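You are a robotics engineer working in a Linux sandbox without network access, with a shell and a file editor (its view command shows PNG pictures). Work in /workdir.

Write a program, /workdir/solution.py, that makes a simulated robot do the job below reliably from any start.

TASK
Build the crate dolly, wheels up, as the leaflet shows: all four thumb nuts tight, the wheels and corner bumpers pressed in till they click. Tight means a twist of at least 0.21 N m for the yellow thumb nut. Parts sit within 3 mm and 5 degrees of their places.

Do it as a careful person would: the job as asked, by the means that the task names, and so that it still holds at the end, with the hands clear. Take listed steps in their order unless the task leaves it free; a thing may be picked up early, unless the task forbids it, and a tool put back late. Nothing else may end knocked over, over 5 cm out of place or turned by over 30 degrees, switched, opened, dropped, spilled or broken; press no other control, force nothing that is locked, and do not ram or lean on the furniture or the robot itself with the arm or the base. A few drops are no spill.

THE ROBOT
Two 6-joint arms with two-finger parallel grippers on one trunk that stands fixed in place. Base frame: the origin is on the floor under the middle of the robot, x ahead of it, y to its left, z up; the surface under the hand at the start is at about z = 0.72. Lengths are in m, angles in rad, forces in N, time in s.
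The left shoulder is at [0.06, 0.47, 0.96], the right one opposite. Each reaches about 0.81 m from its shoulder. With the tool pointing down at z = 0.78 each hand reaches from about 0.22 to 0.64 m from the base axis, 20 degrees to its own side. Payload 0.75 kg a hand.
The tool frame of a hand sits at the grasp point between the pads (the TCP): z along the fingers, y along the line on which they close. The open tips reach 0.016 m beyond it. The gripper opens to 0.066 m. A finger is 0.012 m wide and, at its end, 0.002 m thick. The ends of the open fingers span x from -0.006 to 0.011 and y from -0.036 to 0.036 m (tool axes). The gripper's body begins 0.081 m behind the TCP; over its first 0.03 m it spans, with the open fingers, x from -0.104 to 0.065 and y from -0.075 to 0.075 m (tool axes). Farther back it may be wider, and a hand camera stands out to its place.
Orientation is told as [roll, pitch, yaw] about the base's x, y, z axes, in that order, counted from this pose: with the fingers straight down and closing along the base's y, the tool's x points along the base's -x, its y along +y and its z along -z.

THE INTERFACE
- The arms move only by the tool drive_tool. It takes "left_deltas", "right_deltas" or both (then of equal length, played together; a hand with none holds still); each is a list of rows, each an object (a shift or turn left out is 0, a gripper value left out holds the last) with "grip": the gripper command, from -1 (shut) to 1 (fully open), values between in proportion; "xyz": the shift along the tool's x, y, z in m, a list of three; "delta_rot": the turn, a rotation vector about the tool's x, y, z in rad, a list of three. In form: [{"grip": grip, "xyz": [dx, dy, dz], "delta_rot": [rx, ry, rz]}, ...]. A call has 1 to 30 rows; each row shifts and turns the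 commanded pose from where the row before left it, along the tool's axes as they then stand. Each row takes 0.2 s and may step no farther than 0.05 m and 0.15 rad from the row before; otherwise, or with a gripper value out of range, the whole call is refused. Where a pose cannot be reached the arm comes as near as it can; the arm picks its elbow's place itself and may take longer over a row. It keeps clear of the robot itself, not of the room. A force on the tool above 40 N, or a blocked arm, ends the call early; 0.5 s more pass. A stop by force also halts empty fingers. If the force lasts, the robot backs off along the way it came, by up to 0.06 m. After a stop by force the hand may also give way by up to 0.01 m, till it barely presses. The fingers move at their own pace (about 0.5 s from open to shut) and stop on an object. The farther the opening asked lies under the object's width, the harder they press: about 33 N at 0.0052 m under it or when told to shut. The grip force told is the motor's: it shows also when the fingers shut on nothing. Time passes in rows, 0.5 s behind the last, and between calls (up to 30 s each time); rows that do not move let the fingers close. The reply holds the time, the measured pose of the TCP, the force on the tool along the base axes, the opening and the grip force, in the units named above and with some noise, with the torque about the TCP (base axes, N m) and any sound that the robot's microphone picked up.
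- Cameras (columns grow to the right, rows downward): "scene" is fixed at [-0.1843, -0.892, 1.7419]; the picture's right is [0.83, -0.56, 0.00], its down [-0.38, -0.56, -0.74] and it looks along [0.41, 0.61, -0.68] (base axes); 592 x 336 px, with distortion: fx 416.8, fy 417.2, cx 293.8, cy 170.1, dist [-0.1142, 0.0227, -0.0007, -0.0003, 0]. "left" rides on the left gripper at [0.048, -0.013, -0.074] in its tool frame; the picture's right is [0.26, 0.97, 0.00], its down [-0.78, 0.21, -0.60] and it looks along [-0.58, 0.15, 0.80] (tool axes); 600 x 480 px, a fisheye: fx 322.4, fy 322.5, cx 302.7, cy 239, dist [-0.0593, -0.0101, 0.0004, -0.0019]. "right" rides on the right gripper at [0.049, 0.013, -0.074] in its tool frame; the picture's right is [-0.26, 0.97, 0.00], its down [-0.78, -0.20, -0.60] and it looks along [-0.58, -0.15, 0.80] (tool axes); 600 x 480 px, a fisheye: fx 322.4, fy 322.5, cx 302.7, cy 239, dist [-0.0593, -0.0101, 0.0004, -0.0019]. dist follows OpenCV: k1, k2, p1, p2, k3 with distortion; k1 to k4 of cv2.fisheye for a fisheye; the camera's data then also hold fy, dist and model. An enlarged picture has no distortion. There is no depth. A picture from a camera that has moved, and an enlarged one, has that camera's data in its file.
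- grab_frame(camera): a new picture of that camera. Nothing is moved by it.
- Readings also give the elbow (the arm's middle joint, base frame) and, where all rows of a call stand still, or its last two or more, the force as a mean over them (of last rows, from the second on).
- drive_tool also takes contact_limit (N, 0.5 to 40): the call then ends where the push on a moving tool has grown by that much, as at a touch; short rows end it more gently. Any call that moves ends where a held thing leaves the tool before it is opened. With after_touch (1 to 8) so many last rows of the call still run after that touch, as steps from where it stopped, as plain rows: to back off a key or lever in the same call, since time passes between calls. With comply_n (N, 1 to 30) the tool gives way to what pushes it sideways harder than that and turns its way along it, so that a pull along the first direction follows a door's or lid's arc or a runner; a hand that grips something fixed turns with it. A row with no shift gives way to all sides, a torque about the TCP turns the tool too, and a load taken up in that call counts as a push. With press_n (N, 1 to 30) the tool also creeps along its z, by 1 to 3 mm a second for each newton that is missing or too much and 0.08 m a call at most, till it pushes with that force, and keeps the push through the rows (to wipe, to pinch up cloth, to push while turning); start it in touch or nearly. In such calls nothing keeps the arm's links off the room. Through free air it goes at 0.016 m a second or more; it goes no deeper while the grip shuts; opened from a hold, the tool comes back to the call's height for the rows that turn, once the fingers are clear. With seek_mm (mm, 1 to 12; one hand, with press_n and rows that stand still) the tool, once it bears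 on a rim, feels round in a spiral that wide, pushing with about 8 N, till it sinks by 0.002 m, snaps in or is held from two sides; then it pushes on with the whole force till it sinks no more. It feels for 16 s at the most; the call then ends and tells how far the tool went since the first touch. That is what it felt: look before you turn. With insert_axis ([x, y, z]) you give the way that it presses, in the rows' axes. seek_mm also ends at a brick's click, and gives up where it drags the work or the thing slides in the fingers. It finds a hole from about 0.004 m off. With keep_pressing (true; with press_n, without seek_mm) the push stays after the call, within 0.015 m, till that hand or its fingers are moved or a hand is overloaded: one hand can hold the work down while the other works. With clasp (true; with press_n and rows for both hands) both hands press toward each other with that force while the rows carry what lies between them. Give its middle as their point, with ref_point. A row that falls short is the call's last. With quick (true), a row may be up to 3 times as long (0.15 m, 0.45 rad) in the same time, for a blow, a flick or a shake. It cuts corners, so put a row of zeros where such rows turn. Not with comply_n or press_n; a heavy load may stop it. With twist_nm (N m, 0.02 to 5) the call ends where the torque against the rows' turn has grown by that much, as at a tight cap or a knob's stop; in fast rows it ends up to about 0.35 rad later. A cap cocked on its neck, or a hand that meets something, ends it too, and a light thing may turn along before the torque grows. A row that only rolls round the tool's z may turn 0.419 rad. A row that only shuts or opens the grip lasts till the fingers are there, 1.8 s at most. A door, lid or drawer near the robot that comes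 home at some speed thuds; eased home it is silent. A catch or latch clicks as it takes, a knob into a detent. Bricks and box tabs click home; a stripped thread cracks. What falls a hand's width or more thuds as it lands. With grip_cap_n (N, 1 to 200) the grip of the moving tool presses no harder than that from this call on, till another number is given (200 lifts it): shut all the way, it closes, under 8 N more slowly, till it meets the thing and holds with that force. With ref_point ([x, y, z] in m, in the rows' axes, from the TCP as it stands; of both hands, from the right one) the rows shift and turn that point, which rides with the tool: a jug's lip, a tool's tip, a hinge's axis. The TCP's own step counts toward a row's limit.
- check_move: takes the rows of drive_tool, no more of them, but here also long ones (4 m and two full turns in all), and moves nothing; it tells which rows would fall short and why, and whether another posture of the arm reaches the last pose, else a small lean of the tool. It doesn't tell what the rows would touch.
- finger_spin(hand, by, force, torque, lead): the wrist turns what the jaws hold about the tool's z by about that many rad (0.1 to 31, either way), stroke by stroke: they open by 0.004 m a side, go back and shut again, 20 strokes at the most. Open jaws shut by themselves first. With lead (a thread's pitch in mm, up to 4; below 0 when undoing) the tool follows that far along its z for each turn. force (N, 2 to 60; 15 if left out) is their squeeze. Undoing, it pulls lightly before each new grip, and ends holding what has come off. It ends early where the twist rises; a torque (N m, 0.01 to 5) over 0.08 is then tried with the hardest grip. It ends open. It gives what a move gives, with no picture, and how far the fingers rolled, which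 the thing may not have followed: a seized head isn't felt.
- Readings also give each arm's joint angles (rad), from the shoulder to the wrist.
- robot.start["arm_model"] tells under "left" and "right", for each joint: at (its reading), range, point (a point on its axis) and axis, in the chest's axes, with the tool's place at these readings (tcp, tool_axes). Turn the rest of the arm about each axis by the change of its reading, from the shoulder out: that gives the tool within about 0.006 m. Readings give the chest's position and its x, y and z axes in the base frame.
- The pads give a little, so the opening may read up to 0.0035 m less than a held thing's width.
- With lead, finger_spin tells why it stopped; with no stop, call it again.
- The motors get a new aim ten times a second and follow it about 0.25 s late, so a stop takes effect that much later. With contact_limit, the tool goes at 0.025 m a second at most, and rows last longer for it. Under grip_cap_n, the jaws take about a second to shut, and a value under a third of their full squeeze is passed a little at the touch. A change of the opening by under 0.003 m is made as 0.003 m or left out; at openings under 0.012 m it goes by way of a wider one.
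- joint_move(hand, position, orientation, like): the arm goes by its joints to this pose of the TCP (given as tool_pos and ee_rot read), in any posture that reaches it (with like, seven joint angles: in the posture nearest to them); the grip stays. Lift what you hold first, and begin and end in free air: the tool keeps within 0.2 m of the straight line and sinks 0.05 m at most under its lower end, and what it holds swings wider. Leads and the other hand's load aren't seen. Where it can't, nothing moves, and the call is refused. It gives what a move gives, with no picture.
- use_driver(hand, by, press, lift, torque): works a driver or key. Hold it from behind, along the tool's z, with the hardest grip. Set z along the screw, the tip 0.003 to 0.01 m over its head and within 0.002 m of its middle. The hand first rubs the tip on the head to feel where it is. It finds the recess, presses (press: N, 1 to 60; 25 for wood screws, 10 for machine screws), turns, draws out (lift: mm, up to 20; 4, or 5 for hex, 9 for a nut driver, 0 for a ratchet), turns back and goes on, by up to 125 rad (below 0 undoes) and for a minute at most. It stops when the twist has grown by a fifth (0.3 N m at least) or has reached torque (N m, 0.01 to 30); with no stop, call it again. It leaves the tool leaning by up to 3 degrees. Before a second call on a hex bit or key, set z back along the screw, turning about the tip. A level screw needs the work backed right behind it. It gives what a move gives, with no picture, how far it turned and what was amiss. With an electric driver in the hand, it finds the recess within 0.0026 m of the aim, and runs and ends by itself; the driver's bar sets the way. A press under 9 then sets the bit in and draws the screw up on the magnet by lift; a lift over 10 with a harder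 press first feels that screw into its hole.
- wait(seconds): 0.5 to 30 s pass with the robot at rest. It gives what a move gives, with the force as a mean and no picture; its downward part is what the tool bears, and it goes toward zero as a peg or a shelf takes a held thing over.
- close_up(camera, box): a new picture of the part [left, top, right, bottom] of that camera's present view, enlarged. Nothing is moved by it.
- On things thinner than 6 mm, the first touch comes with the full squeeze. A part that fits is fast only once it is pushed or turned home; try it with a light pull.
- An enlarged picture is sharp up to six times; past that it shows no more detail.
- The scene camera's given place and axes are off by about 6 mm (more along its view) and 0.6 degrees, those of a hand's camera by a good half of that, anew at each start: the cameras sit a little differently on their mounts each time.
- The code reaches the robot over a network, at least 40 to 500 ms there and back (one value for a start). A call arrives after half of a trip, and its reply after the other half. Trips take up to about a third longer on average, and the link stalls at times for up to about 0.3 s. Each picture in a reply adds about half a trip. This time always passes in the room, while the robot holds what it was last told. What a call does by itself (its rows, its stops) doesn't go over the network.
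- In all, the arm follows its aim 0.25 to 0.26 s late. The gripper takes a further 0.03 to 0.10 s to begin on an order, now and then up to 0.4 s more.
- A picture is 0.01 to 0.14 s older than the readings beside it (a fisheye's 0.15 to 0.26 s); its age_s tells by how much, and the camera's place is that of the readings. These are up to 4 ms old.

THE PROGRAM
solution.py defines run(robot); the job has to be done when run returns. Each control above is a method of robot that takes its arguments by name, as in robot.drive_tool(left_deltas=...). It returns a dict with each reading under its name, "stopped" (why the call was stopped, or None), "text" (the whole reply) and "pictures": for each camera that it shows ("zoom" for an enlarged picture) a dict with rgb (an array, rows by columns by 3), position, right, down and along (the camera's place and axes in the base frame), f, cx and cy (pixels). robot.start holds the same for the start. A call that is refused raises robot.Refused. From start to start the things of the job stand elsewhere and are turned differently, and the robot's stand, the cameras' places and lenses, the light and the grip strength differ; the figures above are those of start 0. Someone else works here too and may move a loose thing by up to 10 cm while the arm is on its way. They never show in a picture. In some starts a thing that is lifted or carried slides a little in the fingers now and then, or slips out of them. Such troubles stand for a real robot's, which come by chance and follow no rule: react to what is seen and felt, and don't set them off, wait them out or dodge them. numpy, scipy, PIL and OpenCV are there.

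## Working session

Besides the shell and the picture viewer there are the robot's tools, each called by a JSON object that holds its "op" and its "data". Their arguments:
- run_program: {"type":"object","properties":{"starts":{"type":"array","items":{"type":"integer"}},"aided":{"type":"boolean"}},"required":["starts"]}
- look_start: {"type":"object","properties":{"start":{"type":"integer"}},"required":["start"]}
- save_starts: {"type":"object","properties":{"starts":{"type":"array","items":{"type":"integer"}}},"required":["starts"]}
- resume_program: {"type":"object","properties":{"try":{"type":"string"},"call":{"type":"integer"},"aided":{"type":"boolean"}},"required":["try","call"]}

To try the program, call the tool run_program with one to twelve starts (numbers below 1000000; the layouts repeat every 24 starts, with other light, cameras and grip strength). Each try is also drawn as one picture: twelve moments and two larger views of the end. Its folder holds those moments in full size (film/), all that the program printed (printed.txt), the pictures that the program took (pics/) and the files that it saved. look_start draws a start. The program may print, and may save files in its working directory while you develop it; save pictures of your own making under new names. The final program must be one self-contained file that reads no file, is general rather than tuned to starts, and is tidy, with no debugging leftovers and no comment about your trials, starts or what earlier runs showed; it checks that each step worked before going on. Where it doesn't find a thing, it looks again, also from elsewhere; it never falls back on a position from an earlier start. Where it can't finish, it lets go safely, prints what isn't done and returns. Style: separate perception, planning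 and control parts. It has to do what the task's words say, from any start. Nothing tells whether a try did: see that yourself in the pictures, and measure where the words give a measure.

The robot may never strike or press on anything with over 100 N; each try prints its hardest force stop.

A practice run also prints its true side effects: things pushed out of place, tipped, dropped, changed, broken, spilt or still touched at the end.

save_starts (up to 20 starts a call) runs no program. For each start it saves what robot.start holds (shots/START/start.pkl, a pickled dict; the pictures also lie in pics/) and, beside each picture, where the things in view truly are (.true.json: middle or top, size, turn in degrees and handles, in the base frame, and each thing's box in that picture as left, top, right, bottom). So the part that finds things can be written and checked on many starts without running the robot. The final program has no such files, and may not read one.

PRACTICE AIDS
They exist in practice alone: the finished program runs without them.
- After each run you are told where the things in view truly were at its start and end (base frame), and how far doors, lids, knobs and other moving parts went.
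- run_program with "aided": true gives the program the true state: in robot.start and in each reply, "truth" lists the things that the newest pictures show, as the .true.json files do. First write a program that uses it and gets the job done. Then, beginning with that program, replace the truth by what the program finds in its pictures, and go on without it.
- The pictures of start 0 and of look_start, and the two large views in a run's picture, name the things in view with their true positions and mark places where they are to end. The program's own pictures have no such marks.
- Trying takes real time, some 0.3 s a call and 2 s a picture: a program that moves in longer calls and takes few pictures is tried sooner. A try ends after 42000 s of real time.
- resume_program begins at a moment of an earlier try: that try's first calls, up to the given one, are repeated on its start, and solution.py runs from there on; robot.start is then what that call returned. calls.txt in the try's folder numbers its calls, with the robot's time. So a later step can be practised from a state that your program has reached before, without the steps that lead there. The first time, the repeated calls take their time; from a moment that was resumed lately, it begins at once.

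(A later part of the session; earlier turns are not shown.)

View /workdir/tmp/a.png

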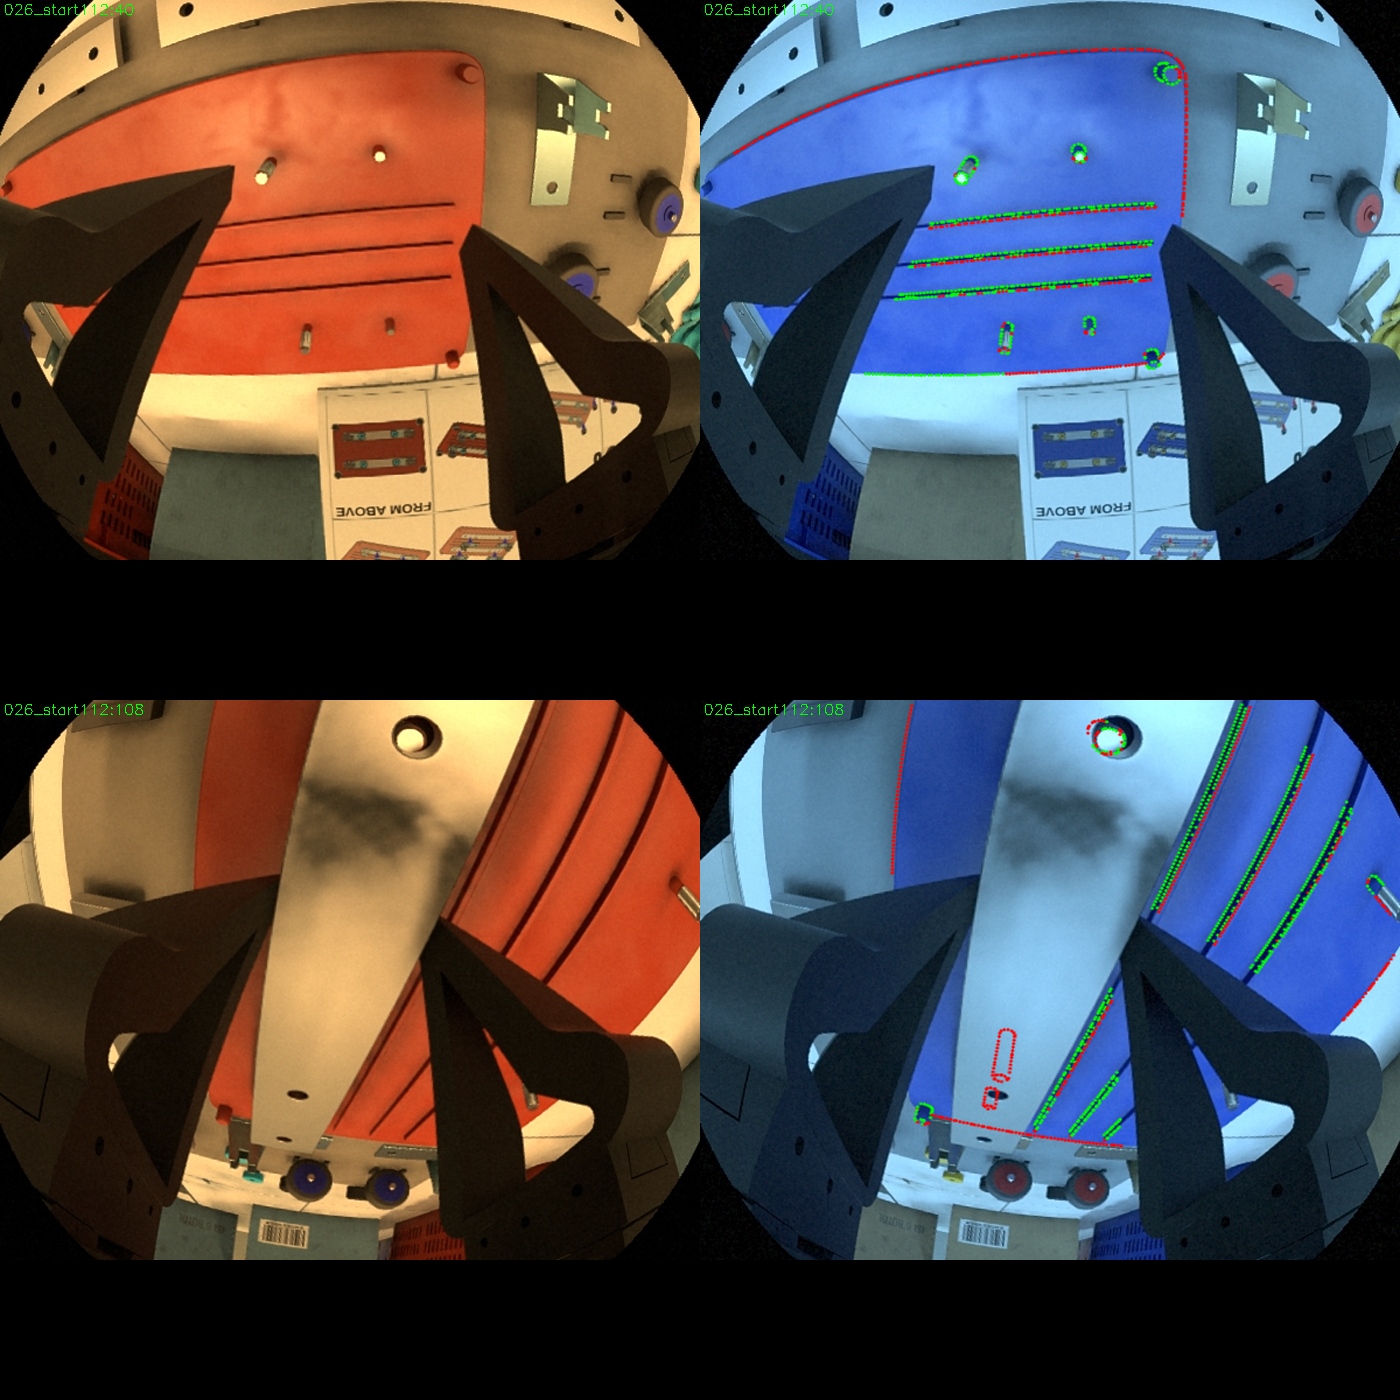

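```bash
cd /workdir/tmp; cat > t_cast.py <<'EOF'
import sys,glob,cv2,numpy as np
np.set_printoptions(precision=2,suppress=True,linewidth=200)
def cast(rgb):
    px=rgb[::4,::4].reshape(-1,3).astype(float); px=px[(px.max(1)<250)&(px.min(1)>45)]
    t=np.log(px); c=t-t[:,1:2]; w=px.min(1)**2
    H,xe,ye=np.histogram2d(c[:,0],c[:,2],bins=np.arange(-.61,.62,.02),weights=w); H=cv2.GaussianBlur(H,(0,0),2)
    i,j=np.unravel_index(H.argmax(),H.shape); return np.array([xe[i]+.01,ye[j]+.01])
def rd(f): return cv2.imread(f)[:,:,::-1]
if __name__=='__main__':
  for d in sorted(glob.glob('/workdir/runs/026_*')):
    for cam in('left','right'):
        fs=sorted(glob.glob(d+'/pics/*_%s.png'%cam)); C=np.array([cast(rd(f)) for f in fs[::6]])
        print(d[-3:],cam[0],'first',C[0],'median',np.median(C,0),'p10',np.percentile(C,10,axis=0),'p90',np.percentile(C,90,axis=0),'bright',np.percentile(rd(fs[0])[...,1],[50,90]))
  for d in sorted(glob.glob('/workdir/shots/*')):
    print(d[-3:],*[cast(rd(f)) for f in sorted(glob.glob(d+'/pics/*.png'))],end=' | ')
EOF
python3 t_cast.py
```

```text
108 l first [ 0.   -0.02] median [-0.02  0.  ] p10 [-0.04 -0.03] p90 [0.   0.02] bright [ 94. 228.]
108 r first [ 0.02 -0.02] median [ 0.02 -0.04] p10 [ 0.02 -0.04] p90 [ 0.04 -0.02] bright [ 56. 161.]
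109 l first [ 0.02 -0.08] median [ 0.   -0.06] p10 [-0.02 -0.08] p90 [ 0.02 -0.04] bright [104. 217.]
109 r first [ 0.02 -0.06] median [ 0.02 -0.08] p10 [ 0.   -0.08] p90 [ 0.02 -0.06] bright [ 89. 225.]
110 l first [ 0.06 -0.08] median [ 0.04 -0.06] p10 [ 0.04 -0.1 ] p90 [ 0.06 -0.06] bright [ 77. 190.]
110 r first [ 0.02 -0.06] median [ 0.02 -0.06] p10 [ 0.02 -0.1 ] p90 [ 0.04 -0.06] bright [ 71. 179.]
111 l first [ 0.   -0.06] median [-0.02 -0.04] p10 [-0.04 -0.08] p90 [ 0.   -0.02] bright [ 93. 207.]
111 r first [ 0.   -0.04] median [ 0.   -0.04] p10 [-0.02 -0.07] p90 [ 0.02 -0.03] bright [ 67. 191.]
112 l first [-0.46  0.2 ] median [-0.46  0.22] p10 [-0.52  0.2 ] p90 [-0.44  0.28] bright [107. 255.]
112 r first [ 0.04 -0.02] median [ 0.04 -0.02] p10 [ 0.02 -0.04] p90 [ 0.04 -0.02] bright [ 82. 204.]
113 l first [0.02 0.  ] median [0.02 0.  ] p10 [ 0.   -0.02] p90 [0.02 0.02] bright [ 77. 182.]
113 r first [ 0.04 -0.04] median [ 0.02 -0.02] p10 [ 0.   -0.04] p90 [0.04 0.  ] bright [ 53. 122.]
114 l first [ 0.04 -0.02] median [0.02 0.  ] p10 [ 0.02 -0.02] p90 [0.04 0.02] bright [ 87. 217.]
114 r first [ 0.04 -0.02] median [ 0.04 -0.02] p10 [ 0.02 -0.04] p90 [0.06 0.  ] bright [ 53. 170.]
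115 l first [0.02 0.  ] median [0.02 0.  ] p10 [ 0.   -0.02] p90 [0.02 0.  ] bright [ 70. 162.]
115 r first [ 0.08 -0.02] median [ 0.06 -0.02] p10 [ 0.04 -0.04] p90 [0.08 0.  ] bright [ 80. 216.]
116 l first [-0.02 -0.02] median [-0.02  0.  ] p10 [-0.04 -0.02] p90 [0. 0.] bright [ 80. 168.]
116 r first [0. 0.] median [0. 0.] p10 [-0.02  0.  ] p90 [0.   0.02] bright [ 95. 225.]
117 l first [ 0.02 -0.08] median [ 0.02 -0.07] p10 [ 0.   -0.08] p90 [ 0.04 -0.04] bright [ 81. 190.]
117 r first [ 0.02 -0.04] median [ 0.   -0.04] p10 [ 0.   -0.04] p90 [ 0.02 -0.02] bright [ 74. 179.]
118 l first [0. 0.] median [-0.02  0.  ] p10 [-0.02 -0.02] p90 [0.   0.02] bright [ 76. 181.]
118 r first [0. 0.] median [0. 0.] p10 [-0.02  0.  ] p90 [0.   0.02] bright [ 74. 203.]
119 l first [ 0.04 -0.1 ] median [ 0.02 -0.1 ] p10 [ 0.01 -0.1 ] p90 [ 0.04 -0.08] bright [ 86. 226.]
119 r first [ 0.04 -0.06] median [ 0.02 -0.04] p10 [ 0.   -0.06] p90 [ 0.04 -0.04] bright [ 74. 208.]
s/0 [ 0.08 -0.06] [0. 0.] [ 0.02 -0.02] | s/1 [ 0.04 -0.02] [0.   0.02] [0.02 0.  ] | /10 [ 0.02 -0.04] [ 0.04 -0.08] [ 0.02 -0.06] | /11 [ 0.02 -0.02] [-0.02  0.  ] [ 0.04 -0.04] | /12 [ 0.02 -0.1 ] [ 0.04 -0.08] [ 0.06 -0.12] | /13 [ 0.02 -0.02] [ 0.04 -0.04] [ 0.04 -0.04] | /14 [ 0.   -0.02] [ 0.1  -0.06] [ 0.02 -0.02] | /15 [ 0.08 -0.06] [0.   0.02] [ 0.04 -0.04] | /16 [ 0.02 -0.04] [ 0.04 -0.02] [ 0.   -0.02] | /17 [ 0.04 -0.02] [ 0.08 -0.04] [ 0.06 -0.06] | /18 [ 0.04 -0.06] [ 0.02 -0.04] [ 0.04 -0.06] | /19 [ 0.08 -0.08] [ 0.02 -0.04] [ 0.08 -0.06] | s/2 [0.02 0.  ] [0.02 0.02] [0. 0.] | /20 [ 0.02 -0.08] [-0.04  0.02] [-0.04  0.02] | /21 [ 0.02 -0.06] [ 0.   -0.02] [ 0.02 -0.04] | /22 [ 0.08 -0.06] [ 0.   -0.02] [ 0.   -0.06] | /23 [ 0.08 -0.02] [ 0.04 -0.02] [ 0.04 -0.02] | s/3 [ 0.06 -0.08] [ 0.1  -0.08] [ 0.04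 -0.06] | s/4 [ 0.   -0.02] [0. 0.] [ 0.02 -0.02] | s/5 [ 0.06 -0.06] [ 0.04 -0.04] [ 0.06 -0.06] | s/6 [ 0.02 -0.02] [ 0.04 -0.04] [ 0.04 -0.04] | s/7 [ 0.04 -0.04] [ 0.   -0.02] [0. 0.] | s/8 [ 0.04 -0.04] [ 0.02 -0.04] [ 0.   -0.04] | s/9 [ 0.06 -0.08] [ 0.   -0.04] [ 0.   -0.06] | 
```

{"op": "save_starts", "data": {"starts": [1000,1001,1002,1003,1004,1005,1006,1007,1008,1009,1010,1011,1012,1013,1014,1015,1016,1017,1018,1019]}}

```text
shots/1000: start.pkl, pics/000_scene.true.json, pics/000_right.true.json, pics/000_left.true.json
shots/1001: start.pkl, pics/000_scene.true.json, pics/000_right.true.json, pics/000_left.true.json
shots/1002: start.pkl, pics/000_scene.true.json, pics/000_right.true.json, pics/000_left.true.json
shots/1003: start.pkl, pics/000_scene.true.json, pics/000_right.true.json, pics/000_left.true.json
shots/1004: start.pkl, pics/000_scene.true.json, pics/000_right.true.json, pics/000_left.true.json
shots/1005: start.pkl, pics/000_scene.true.json, pics/000_right.true.json, pics/000_left.true.json
shots/1006: start.pkl, pics/000_scene.true.json, pics/000_right.true.json, pics/000_left.true.json
shots/1007: start.pkl, pics/000_scene.true.json, pics/000_right.true.json, pics/000_left.true.json
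shots/1008: start.pkl, pics/000_scene.true.json, pics/000_right.true.json, pics/000_left.true.json
shots/1009: start.pkl, pics/000_scene.true.json, pics/000_right.true.json, pics/000_left.true.json
shots/1010: start.pkl, pics/000_scene.true.json, pics/000_right.true.json, pics/000_left.true.json
shots/1011: start.pkl, pics/000_scene.true.json, pics/000_right.true.json, pics/000_left.true.json
shots/1012: start.pkl, pics/000_scene.true.json, pics/000_right.true.json, pics/000_left.true.json
shots/1013: start.pkl, pics/000_scene.true.json, pics/000_right.true.json, pics/000_left.true.json
shots/1014: start.pkl, pics/000_scene.true.json, pics/000_right.true.json, pics/000_left.true.json
shots/1015: start.pkl, pics/000_scene.true.json, pics/000_right.true.json, pics/000_left.true.json
shots/1016: start.pkl, pics/000_scene.true.json, pics/000_right.true.json, pics/000_left.true.json
shots/1017: start.pkl, pics/000_scene.true.json, pics/000_right.true.json, pics/000_left.true.json
shots/1018: start.pkl, pics/000_scene.true.json, pics/000_right.true.json, pics/000_left.true.json
shots/1019: start.pkl, pics/000_scene.true.json, pics/000_right.true.json, pics/000_left.true.json
```

```bash
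ls /workdir/shots | wc -l
```

```text
44
```

```bash
cd /workdir; ls; ls runs | tail -15; wc -l src/*; cat src/p3_view.py
```

```text
build.py
pics
runs
shots
solution.py
src
src_018
src_020
src_021
src_022
src_022b
src_023
src_024
src_025
src_old
start0
tmp
025_start97
025_start98
025_start99
026_start108
026_start109
026_start110
026_start111
026_start112
026_start113
026_start114
026_start115
026_start116
026_start117
026_start118
026_start119
      0 src/__pycache__
     23 src/dev.py
     34 src/devarm.py
     62 src/devfit.py
     27 src/devlog.py
     68 src/devparts.py
     66 src/devtail.py
    106 src/devx.py
     98 src/p0_base.py
    207 src/p10_job.py
    138 src/p1_shape.py
    199 src/p1b_kit.py
     82 src/p2_kin.py
    292 src/p3_view.py
    120 src/p4_belief.py
    162 src/p4b_world.py
    219 src/p5_hand.py
    474 src/p6_sight.py
    179 src/p7_room.py
    545 src/p8_plan.py
    545 src/p9_work.py
     31 src/replay.py
     21 src/xlog.py
   3698 total
from p0_base import *
from p1_shape import *
# ======================================================================
# Perception: pictures, and fitting shapes to their edges
# ======================================================================

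COLOUR_TRUST = np.array([0, 0.9, 0.6, 0.7, 0.4, 0.8, 0.8])


def edge_strength(gradient):
    """0 for the grain of a picture, towards 1 for a plain edge."""
    square = np.maximum(gradient - 0.006, 0) ** 2
    return square / (square + 0.022 ** 2)


class View:
    """One picture with its lens and the pose of its camera."""

    BINS = 8

    def __init__(self, picture):
        self.rgb = np.asarray(picture["rgb"])
        self.height, self.width = self.rgb.shape[:2]
        self.model = picture.get("model") if picture.get("dist") is not None else None
        self.dist = picture.get("dist")
        self.focal = np.array([picture["f"], picture.get("fy", picture["f"])], float)
        self.centre = np.array([picture["cx"], picture["cy"]], float)
        axes = np.array([picture["right"], picture["down"], picture["along"]], float).T
        self.frame = pose(picture["position"], Rotation.from_matrix(axes).as_matrix())
        self.blockers = []
        self.tone = cv2.GaussianBlur(np.log(self.rgb.astype(np.float32) + 20), (0, 0), 0.8)
        self._cache = {}

    @property
    def eye(self):
        return self.frame[:3, 3]

    def project(self, points):
        local = (np.asarray(points, float) - self.eye) @ self.frame[:3, :3]
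        if self.model == "fisheye":
            off_axis = np.maximum(np.hypot(local[..., 0], local[..., 1]), 1e-9)
            angle = np.minimum(np.arctan2(off_axis, local[..., 2]), 1.5)
            flat = local[..., :2] * (self._fisheye(angle) / off_axis)[..., None]
        else:
            flat = local[..., :2] / np.maximum(local[..., 2:], 1e-4)
            if self.model:
                flat = self._radial(flat)
        return flat * self.focal + self.centre

    def _fisheye(self, angle):
        k1, k2, k3, k4 = self.dist
        square = angle * angle
        return angle * (1 + square * (k1 + square * (k2 + square * (k3 + square * k4))))

    def _radial(self, flat):
        k1, k2, p1, p2, k3 = self.dist
        x, y = flat[..., 0], flat[..., 1]
        square = np.minimum(x * x + y * y, 1.5)
        gain = 1 + square * (k1 + square * (k2 + square * k3))
        return np.stack([x * gain + 2 * p1 * x * y + p2 * (square + 2 * x * x),
                         y * gain + 2 * p2 * x * y + p1 * (square + 2 * y * y)], -1)

    def contains(self, pixels, border=3):
        inside = ((pixels[..., 0] > border) & (pixels[..., 0] < self.width - 1 - border)
                  & (pixels[..., 1] > border) & (pixels[..., 1] < self.height - 1 - border))
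        if self.model == "fisheye":
            inside &= np.linalg.norm(pixels - self.centre, axis=-1) < 0.49 * self.width
        return inside

    def sees(self, points, bodies=()):
        seen = self.contains(self.project(points))
        for body in (*self.blockers, *bodies):
            if seen.any():
                seen[seen] = ~body.hides(self.eye, points[seen])
        return seen

    def sample(self, image, pixels):
        """The image's values at a table of pixels."""
        return cv2.remap(image, np.asarray(pixels, np.float32), None, cv2.INTER_LINEAR,
                         borderMode=cv2.BORDER_REPLICATE)

    def cached(self, key, make):
        if key not in self._cache:
            self._cache[key] = make()
        return self._cache[key]

    def chroma(self):
        """Yellowness and redness, with the light's colour cast taken out."""
        red, green, blue = cv2.split(self.tone)
        yellowness, redness = (red + green) / 2 - blue, red - green
        grey = (np.abs(yellowness) < 0.18) & (np.abs(redness) < 0.18) & (green > 4.5) & (self.rgb.max(2) < 250)
        if grey.sum() > 2000:
            yellowness -= np.median(yellowness[grey][::7])
            redness -= np.median(redness[grey][::7])
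        return yellowness, redness

    def colour(self, name):
        """A picture that steps by about 1 between a thing of this colour and what is round it."""
        def make():
            if name in ("light", "dark"):
                return self.tone.mean(2) * (3.0 if name == "light" else -3.0)
            yellowness, redness = self.cached("chroma", self.chroma)
            if name == "blue":
                return ramp(-yellowness, 0.12, 0.38)
            if name == "red":
                return ramp(redness, 0.25, 0.5)
            if name == "yellow":
                return ramp(yellowness, 0.35, 0.65) * ramp(redness, 0.55, 0.4)
            return (ramp(yellowness, 0.07, 0.15) * ramp(yellowness, 0.65, 0.5) * ramp(redness, 0.2, 0.1)
                    * ramp(self.tone[..., 1], 3.9, 4.2))
        return self.cached(name, make)

    def edge_maps(self, blur):
        """How near each pixel is to an edge, for each direction of its normal; coarser with more blur."""
        def sharp():
            dx = cv2.Sobel(self.tone, cv2.CV_32F, 1, 0, scale=1 / 8)
            dy = cv2.Sobel(self.tone, cv2.CV_32F, 0, 1, scale=1 / 8)
            xx, xy, yy = (cv2.transform(product, np.full((1, 3), 1 / 3)) for product in (dx * dx, dx * dy, dy * dy))
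            spread = np.hypot(xx - yy, 2 * xy) + 1e-12
            size = np.sqrt(spread)
            strength = edge_strength(size) * (size > 0.75 * cv2.dilate(size, np.ones((3, 3), np.uint8)))
            cosine, sine = (xx - yy) / spread, 2 * xy / spread
            return [(255 * strength * np.clip(2 * math.cos(a) * cosine + 2 * math.sin(a) * sine - 1, 0, 1))
                    .astype(np.uint8) for a in np.arange(self.BINS) * 2 * math.pi / self.BINS]

        def make():
            step = max(1, blur // 4)
            box = np.ones((2 * (blur // 2) + 1,) * 2, np.uint8)
            maps = np.array([cv2.GaussianBlur(cv2.dilate(m, box)[::step, ::step], (0, 0), 0.6 * blur / step)
                             for m in self.cached("edges", sharp)])
            maps[:, [0, -1], :] = maps[:, :, [0, -1]] = 0
            return maps
        return self.cached(("edges", blur), make)


class Outline:
    """The edge points of some bodies that a view shows, spread evenly over the picture."""

    def __init__(self, view, bodies, others=(), spacing=4.0):
        self.view = view
        pieces = []
        for body in bodies:
            points, tangents, outward, colours, weights = body.shape.outline(carry(inverse(body.frame), view.eye))
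            axes = body.frame[:3, :3].T
            pieces.append((carry(body.frame, points), tangents @ axes, outward @ axes, colours, weights * body.weight))
        points, tangents, outward, colours, weights = (np.concatenate(piece) for piece in zip(*pieces))
        pixels = view.project(points)
        keep = view.contains(pixels) & (np.abs((tangents * unit(points - view.eye)).sum(1)) < 0.968)
        keep = np.flatnonzero(keep)
        keep = keep[view.sees(points[keep], (*bodies, *others))]
        keep = keep[np.unique((pixels[keep] // spacing).astype(int) @ (1, 4096), return_index=True)[1]]
        self.points, self.pixels, self.colours, self.weights = points[keep], pixels[keep], colours[keep], weights[keep]
        along, out = (view.project(self.points + 0.1 * MM * way[keep]) - self.pixels for way in (tangents, outward))
        normals = unit(along)[:, ::-1] * (1, -1)
        self.normals = normals * np.where((normals * out).sum(1) < 0, -1, 1)[:, None]

    def __len__(self):
        return len(self.points)

    def thin_out(self, count, random):
        """Keep so many points, the weighty ones rather, which then all count the same."""
        chances = np.cumsum(self.weights)
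        keep = np.searchsorted(chances, (np.arange(count) + random.random()) / count * chances[-1])
        keep, repeats = np.unique(keep, return_counts=True)
        self.points, self.pixels, self.normals = self.points[keep], self.pixels[keep], self.normals[keep]
        self.colours, self.weights = self.colours[keep], repeats / count

    def flow(self, pivot):
        """Pixels moved by each point per unit of twist about the pivot: (points, 2, 6)."""
        step = 0.05 * MM
        shift = np.stack([self.view.project(self.points + step * axis) - self.pixels for axis in np.eye(3)], -1) / step
        return np.concatenate([shift, np.cross((self.points - pivot)[:, None, :], shift)], -1)

    def colour_steps(self, pixels, gap):
        """For a row of pixels for each point: how well the colours to both sides suit its edge."""
        factors = np.ones(pixels.shape[:2], np.float32)
        for index in np.unique(self.colours[self.colours > 0]):
            own = self.colours == index
            image, side = self.view.colour(COLOURS[index]), gap * self.normals[own, None, :]
            step = self.view.sample(image, pixels[own] - side) - self.view.sample(image, pixels[own] + side)
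            factors[own] = 1 - COLOUR_TRUST[index] * ramp(step, 0.6, 0.1)
        return factors

    def scores(self, shifts, blur):
        """How well the outline lies on edges, for each column of a table of shifts of its points."""
        maps, step = self.view.edge_maps(blur), max(1, blur // 4)
        pixels = self.pixels[:, None, :].astype(np.float32) + shifts
        columns = np.clip(pixels[..., 0] / step + 0.5, 0, maps.shape[2] - 1).astype(np.int32)
        rows = np.clip(pixels[..., 1] / step + 0.5, 0, maps.shape[1] - 1).astype(np.int32)
        bins = np.round(np.arctan2(self.normals[:, 1], self.normals[:, 0]) / math.pi * View.BINS).astype(int)
        near = maps[bins[:, None] % View.BINS, rows, columns] * self.colour_steps(pixels, 1.5 + 0.7 * blur)
        return self.weights @ near / (255 * self.weights.sum())

    def edges_found(self, reach):
        """Offsets and strengths of the picture's edges along each point's normal."""
        steps = np.arange(-reach - 2, reach + 3, dtype=float)
        across = self.pixels[:, None, :] + steps[None, :, None] * self.normals[:, None, :]
        along = self.normals[:, None, ::-1] * (1, -1)
        left, middle, right = (self.view.sample(self.view.tone, across + k * along) for k in (-1.3, 0, 1.3))
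        profile = (left + middle + right) / 3
        normal = np.sqrt(((profile[:, 2:] - profile[:, :-2]) ** 2).mean(2)) / 2
        sideways = np.sqrt(((right - left) ** 2).mean(2))[:, 2:-2] / 2.6
        before, here, after = normal[:, :-2], normal[:, 1:-1], normal[:, 2:]
        peak = (here >= before) & (here > after) & (sideways < 0.6 * here)
        offsets = steps[2:-2] + 0.5 * (before - after) / np.minimum(before - 2 * here + after, -1e-9)
        strengths = edge_strength(here) * self.colour_steps(across[:, 2:-2], 2.5)
        return np.where(peak, offsets, 0), np.where(peak, strengths, 0)


class Fit:
    """A fitted twist about a pivot, the share of the outline that bears it out, and what the edges tell."""

    def __init__(self, pivot, twist):
        self.pivot, self.twist = pivot, twist
        self.support, self.count = 0.0, 0
        self.information, self.evidence = np.zeros((6, 6)), np.zeros(6)

    @property
    def motion(self):
        return twisted(np.eye(4), self.twist, self.pivot)


def moved_bodies(bodies, motion):
    return [Body(b.shape, motion @ b.frame, b.margin, b.weight) for b in bodies]


def search_motion(view, bodies, others, pivot, spread, keep=3):
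    """Twists that bring the outlines roughly onto edges, best first: a shrinking random search."""
    random = np.random.default_rng(0)
    outline = Outline(view, bodies, others, spacing=5.0)
    if len(outline) < 5:
        return [np.zeros(6)]
    outline.thin_out(240, random)
    flow = (outline.flow(pivot) @ spread).astype(np.float32)
    gains, modes = np.linalg.eigh(np.einsum("n,nij,nik->jk", outline.weights, flow, flow))
    gains = np.sqrt(np.maximum(gains, 1e-9))

    def score(trials, blur):
        shifts = (flow @ trials.T.astype(np.float32)).transpose(0, 2, 1)
        return outline.scores(shifts, blur) - 0.004 * (trials * trials).sum(1)

    def distinct(trials, scores, apart, count):
        scaled, chosen = trials @ modes * gains, []
        while len(chosen) < count and scores.max() > -np.inf:
            chosen.append(scores.argmax())
            scores[np.linalg.norm(scaled - scaled[chosen[-1]], axis=1) < apart] = -np.inf
        return trials[chosen]

    blurs = [b for b in (16, 8, 4) if b < 0.8 * gains.max()] + [2]
    trials = np.vstack([np.zeros(6), 1.2 * random.standard_normal((600 * len(blurs), 6))])
    for blur in blurs:
        trials = distinct(trials, score(trials, blur), blur, 12)
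        for size in (1.0, 0.7, 0.4):
            steps = random.standard_normal((len(trials), 32, 6)) * np.minimum(size * blur / gains, 0.6)
            steps[:, 0] = 0
            near = trials[:, None] + steps @ modes.T
            best = score(near.reshape(-1, 6), blur).reshape(len(trials), -1).argmax(1)
            trials = near[np.arange(len(trials)), best]
    return list(distinct(trials, score(trials, 2), 3, keep) @ spread.T)


def refine_motion(view, bodies, others, pivot, spread, twist, widths=(4.0, 2.0, 1.0)):
    """Least squares on the nearest edges, with the spread as the prior."""
    prior = np.linalg.inv(spread @ spread.T)
    fit = Fit(pivot, twist)
    for width in widths:
        outline = Outline(view, moved_bodies(bodies, fit.motion), others)
        if len(outline) < 5:
            return Fit(pivot, twist)
        rates = np.einsum("ni,nij->nj", outline.normals, outline.flow(pivot + fit.twist[:3]))
        offsets, strengths = outline.edges_found(int(2.5 * width) + 1)
        rows, step = np.arange(len(rates)), np.zeros(6)
        for scale in np.geomspace(width, max(0.5 * width, 0.7), 5):
            misses = offsets - (rates @ step)[:, None]
            weights = strengths / (1 + (misses / (1.5 * scale)) ** 2) ** 2
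            best = weights.argmax(1)
            weight, miss = weights[rows, best] * outline.weights, misses[rows, best]
            weighted = rates * weight[:, None] / (1.5 * scale) ** 2
            fit.information = weighted.T @ rates
            step = step + np.linalg.solve(prior + fit.information, weighted.T @ miss - prior @ (fit.twist + step))
        fit.twist = np.r_[fit.twist[:3] + step[:3], turn_vector(turn(step[3:]) @ turn(fit.twist[3:]))]
        fit.evidence = (prior + fit.information) @ fit.twist
        fit.support, fit.count = float(weight.sum() / outline.weights.sum()), len(weight)
    return fit


def fit_bodies(view, bodies, pivot, spread, others=(), search=True):
    """The rigid motion of the bodies that lays their outlines on the edges in the view."""
    spread = np.diag(spread) if np.ndim(spread) == 1 else spread
    starts = [np.zeros(6), *(search_motion(view, bodies, others, pivot, spread) if search else [])]
    fits = [refine_motion(view, bodies, others, pivot, spread, twist) for twist in starts]
    return max(fits, key=lambda fit: fit.support - 0.004 * np.square(np.linalg.solve(spread, fit.twist)).sum())wc: src/__pycache__: Is a directory
```

```bash
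cd /workdir; cat src/p5_hand.py; cat tmp/t_cast.py; cat tmp/off.py
```

```text
from p0_base import *
from p2_kin import *
from p1b_kit import *
from p4_belief import *
# ======================================================================
# Control: the arms
# ======================================================================

SIDES = ("left", "right")


class Trouble(Exception):
    """A step did not go as it should."""


class Stopped(Trouble):
    """The robot ended a move by itself."""


def read_pose(reply, side):
    axes = Rotation.from_euler("xyz", reply[side + "_ee_rot"]).as_matrix() @ DOWN
    return pose(reply[side + "_tool_pos"], axes)


class Hand:
    """One arm. Poses are true ones; the commands lead them by the joints' sag and friction."""

    SAG = np.array([[0, -2.5, 0, 0, 1.5, 0], [0, -28, -9, 0, 0, 0]]) * 1e-3
    BAND = np.array([[2, 1.5, 5.5, 2, 2, 1.5], [0, 16.5, 0, 0, 0, 0]]) * 1e-3
    REVERSAL = 1.2e-3
    STIFFNESS = np.array([43, 265, 227, 10.4, 37, 10.4]) * 1.5

    def __init__(self, rig, side):
        self.rig, self.side = rig, side
        self.chain = rig.belief.chains[side]
        self.command = read_pose(rig.robot.start, side)
        self.way = np.zeros(6)
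        self.trim = np.zeros((2, 6))
        self.mount = self.given_mount = None
        self.load, self.held_width, self.parked = None, 0.0, False
        self.read(rig.robot.start)
        self.goal = self.q

    def read(self, reply):
        self.note(read_pose(reply, self.side))
        self.joints = reply[self.side + "_joint angles"]
        self.width = reply[self.side + "_width"]
        self.squeeze = reply[self.side + "_finger_force"]
        self.force = np.array(reply[self.side + "_contact_force"])
        self.torque = np.array(reply[self.side + "_torque"])

    def note(self, reading):
        self.q = self.chain.solve(reading)
        self.rig.belief.follow(self.side, self.q)

    @property
    def tool(self):
        return self.rig.belief.true_tool(self.side, self.q)

    @property
    def other(self):
        return next(hand for hand in self.rig.hands.values() if hand is not self)

    def reading_for(self, tool):
        return self.rig.belief.reading_for(self.side, tool)

    def lead(self, q):
        loads = self.chain.loads(q)
        sag, band = self.SAG[0] + self.SAG[1] * loads, self.BAND[0] + self.BAND[1] * np.abs(loads)
        share = (self.way + 1) / 2
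        return sag + band * self.way + (1 - share) * self.trim[0] + share * self.trim[1]

    def aim(self, q):
        """The command that brings the joints from their last goal to these readings."""
        self.way = np.clip(self.way + (q - self.goal) / self.REVERSAL, -1, 1)
        self.goal = q
        return self.chain.forward(q + self.lead(q))

    def aims(self, tools, force=(0, 0, 0), point=(0, 0, 0)):
        """The commands for these poses, with the joints wound up to press with this force at a point of the tool."""
        commands = []
        for tool in tools:
            q = self.reading_for(tool)
            torques = self.chain.jacobian(q).T @ np.r_[force, np.cross(tool[:3, :3] @ point, force)]
            commands.append(self.aim(q + torques / self.STIFFNESS))
        return commands

    def relaxed(self):
        """The command under which the joints rest where they are, in the middle of their friction."""
        self.goal, self.way = self.q, np.zeros(6)
        return self.aim(self.q)

    def learn_lag(self):
        """After a move through free air: lead further where a joint fell short, and start from here."""
        short = np.clip(self.goal - self.q, -0.02, 0.02)
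        share = (self.way + 1) / 2
        self.trim += short * (0.15 + 0.35 * np.array([1 - share, share]))
        self.trim = np.clip(self.trim, -0.035, 0.035)
        self.goal = self.q

    def restart(self):
        """Tell the robot to stay as it is: after a stop or a shortfall it has changed its command."""
        command = self.relaxed()
        angles = Rotation.from_matrix(command[:3, :3] @ DOWN).as_euler("xyz")
        try:
            self.rig.read(self.rig.robot.joint_move(hand=self.side, position=command[:3, 3].tolist(),
                                                    orientation=angles.tolist(), like=list(self.joints)))
        except self.rig.robot.Refused:
            note("RESTART REFUSED")  #D
            command = self.chain.forward(self.q)
        self.command, self.goal = command, self.q

    def follow(self, tools, still=1, free=True, force=(0, 0, 0), point=(0, 0, 0), quick=False):
        self.rig.drive({self: self.aims(tools, force, point)}, still, quick=quick)
        if free:
            self.learn_lag()

    def seek(self, way):
        """Let the robot feel for the hole that the load has missed."""
        try:
            self.rig.send({self: [{}] * 3}, press_n=8, seek_mm=3, insert_axis=(way @ self.tool[:3, :3]).tolist())
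        except Stopped:
            self.check_load()
        else:
            self.restart()

    def holds_load(self):
        return self.squeeze > 8 and self.width > self.held_width - 4 * MM

    def check_load(self):
        if not self.holds_load():
            raise Trouble(f"the {self.load.kind} has left the hand")

    def move(self, tool, step=0.02, turn_step=0.1, **options):
        start = self.rig.belief.true_tool(self.side, self.goal)
        self.follow(line(start, tool, step, turn_step), **options)

    def miss(self, tool, point=(0, 0, 0)):
        """The twist from where the tool is to this pose, taken at a point that rides with the tool."""
        return twist_between(self.tool @ pose(point), tool @ pose(point))

    def settle(self, tool, within=0.7 * MM, turn_within=0.012, tries=5, point=(0, 0, 0), weights=(1, 1, 1)):
        """Correct the pose in free air till it is near enough."""
        far_off = 0
        for attempt in range(tries + 1):
            miss = self.miss(tool, point)
            if np.linalg.norm(miss[:3] * weights) < within and np.linalg.norm(miss[3:]) < turn_within:
                return
            far_off = (far_off + 1) * (np.linalg.norm(miss[:3]) > 5 * MM + within)
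            if far_off == 5 or far_off >= 3 and self.force @ unit(miss[:3]) < -7:
                self.trim *= 0
                raise Trouble("something is in the way of the hand")
            if attempt < tries:
                self.follow([tool])

    def grip(self, width):
        if width == 0 or abs(width - self.width) > 2 * MM:
            self.rig.drive({self: []}, 0, width)

    def release(self, width):
        """Stop pushing and twisting, then open the jaws."""
        self.rig.drive({self: [self.relaxed()]}, 1, width)


class Rig:
    """The robot with both arms."""

    ROWS = 30

    def __init__(self, robot):
        self.robot = robot
        chest = np.array(robot.start["chest position"])
        self.belief = Belief({side: Chain(chest + robot.start["arm_model"][side]["point"][1]) for side in SIDES})
        self.hands = {side: Hand(self, side) for side in SIDES}
        self.clicked = False

    def read(self, reply):
        for hand in self.hands.values():
            hand.read(reply)
        self.clicked |= any(sound in str(reply.get("heard")) for sound in ("snap", "click"))

    def heard_click(self):
        """Whether there was a click since this was last asked."""
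        clicked, self.clicked = self.clicked, False
        return clicked

    def send(self, rows, **options):
        try:
            reply = self.robot.drive_tool(**{hand.side + "_deltas": steps for hand, steps in rows.items()}, **options)
        except self.robot.Refused as refusal:
            for hand in rows:
                hand.restart()
            raise Trouble(f"the move was refused: {refusal}")
        self.read(reply)
        if reply["stopped"] or "out of reach" in reply["text"]:
            note("STOP", [line for line in reply["text"].split("\n") if "out of reach" in line or line.startswith("stopped")])  #D
            fell_short = max(np.abs(hand.goal - hand.q).max() for hand in rows) > 0.08
            for hand in rows:
                hand.restart()
            if reply["stopped"] or fell_short:
                raise Stopped(reply["stopped"] or "the arm cannot go there")

    def drive(self, commands, still=1, width=None, quick=False):
        """Take the hands through lists of commanded poses of equal length, rest, and then set the jaws."""
        rows = {hand: [] for hand in commands}
        for targets in zip(*commands.values()):
            count = max(len(line(hand.command, target, 0.045, 0.44 if quick else 0.14))
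                        for hand, target in zip(commands, targets))
            for hand, target in zip(commands, targets):
                start = hand.command
                for k in range(count):
                    after = blend(start, target, (k + 1) / count)
                    step = inverse(hand.command) @ after
                    rows[hand].append({"xyz": step[:3, 3].tolist(), "delta_rot": turn_vector(step).tolist()})
                    hand.command = after
        last = [{}] * still + ([] if width is None else [{"grip": float(min(2 * width / FULL_WIDTH - 1, 1))}])
        rows = {hand: steps + last for hand, steps in rows.items()}
        for first in range(0, len(next(iter(rows.values()))), self.ROWS):
            self.send({hand: steps[first:first + self.ROWS] for hand, steps in rows.items()}, quick=quick)
import sys,glob,cv2,numpy as np
np.set_printoptions(precision=2,suppress=True,linewidth=200)
def cast(rgb):
    px=rgb[::4,::4].reshape(-1,3).astype(float); px=px[(px.max(1)<250)&(px.min(1)>45)]
    t=np.log(px); c=t-t[:,1:2]; w=px.min(1)**2
    H,xe,ye=np.histogram2d(c[:,0],c[:,2],bins=np.arange(-.61,.62,.02),weights=w); H=cv2.GaussianBlur(H,(0,0),2)
    i,j=np.unravel_index(H.argmax(),H.shape); return np.array([xe[i]+.01,ye[j]+.01])
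def rd(f): return cv2.imread(f)[:,:,::-1]
if __name__=='__main__':
  for d in sorted(glob.glob('/workdir/runs/026_*')):
    for cam in('left','right'):
        fs=sorted(glob.glob(d+'/pics/*_%s.png'%cam)); C=np.array([cast(rd(f)) for f in fs[::6]])
        print(d[-3:],cam[0],'first',C[0],'median',np.median(C,0),'p10',np.percentile(C,10,axis=0),'p90',np.percentile(C,90,axis=0),'bright',np.percentile(rd(fs[0])[...,1],[50,90]))
  for d in sorted(glob.glob('/workdir/shots/*')):
    print(d[-3:],*[cast(rd(f)) for f in sorted(glob.glob(d+'/pics/*.png'))],end=' | ')
import sys,glob,pickle,json,time
sys.path.insert(0,'/workdir/src'); sys.path.insert(0,'/workdir/tmp')
from p10_job import *
import devlog
from xlog import load
from dev import overlay
from mont import montage
from t_zoom import pics
from t_h23 import clean
cv2.setNumThreads(1)
class Fake:
    def grab_frame(s,camera): return {'pictures':{camera:s.pic}}
def pic(f):
    p=json.load(open(f[:-4]+'.json')); p['rgb']=cv2.imread(f)[:,:,::-1].copy(); return p
def talk(on=True): devlog.S.f=sys.stdout if on else None
def upgrade(job):
    for p in job.world.parts: p.__dict__.setdefault('tumbled',False); p.__dict__.setdefault('jaws',.066); p.__dict__.setdefault('absences',0)
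    job.world.__dict__.setdefault('dropped',set()); job.world.__dict__.setdefault('absent',[]); job.rig.__dict__.setdefault('clicked',False)
    job.planner.__dict__.setdefault('impasses',round(job.planner.__dict__.pop('slack',0)*1000)); job.planner.__dict__.setdefault('may_improvise',False)
    return job
def views(run,first,last,look=True):
    d='/workdir/runs/'+run; P=pics(run) if glob.glob(d+'/pics/*') else {}
    cks=[int(f[-8:-4]) for f in glob.glob(d+'/s[0-9]*.pkl')]
    k=max(c for c in cks if c<first); job=upgrade(pickle.load(open(d+'/s%04d.pkl'%k,'rb'))); job.rig.robot=r=Fake()
    for n,name,kw,rep,t in load(d):
        if k<n<=last:
            if name=='grab_frame':
                if kw['camera']=='scene': continue
                r.pic=pic(P[n]) if P else dict(rep['pictures'][kw['camera']],rgb=clean(d,n))
                if r.pic['rgb'] is None: continue
                v=job.sight.look(job.rig.hands[kw['camera']])
                if n>=first: yield n,job,v
            elif 'left_width' in rep: job.rig.read(rep)
def at(run,call):
    return list(views(run,call,call))[-1][1:]
def over(view,kind,frame): return overlay(view,[Body(SHAPES[kind],frame)],())
def tilt(f): return angle_between(f[:3,2],EZ)/DEG
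```

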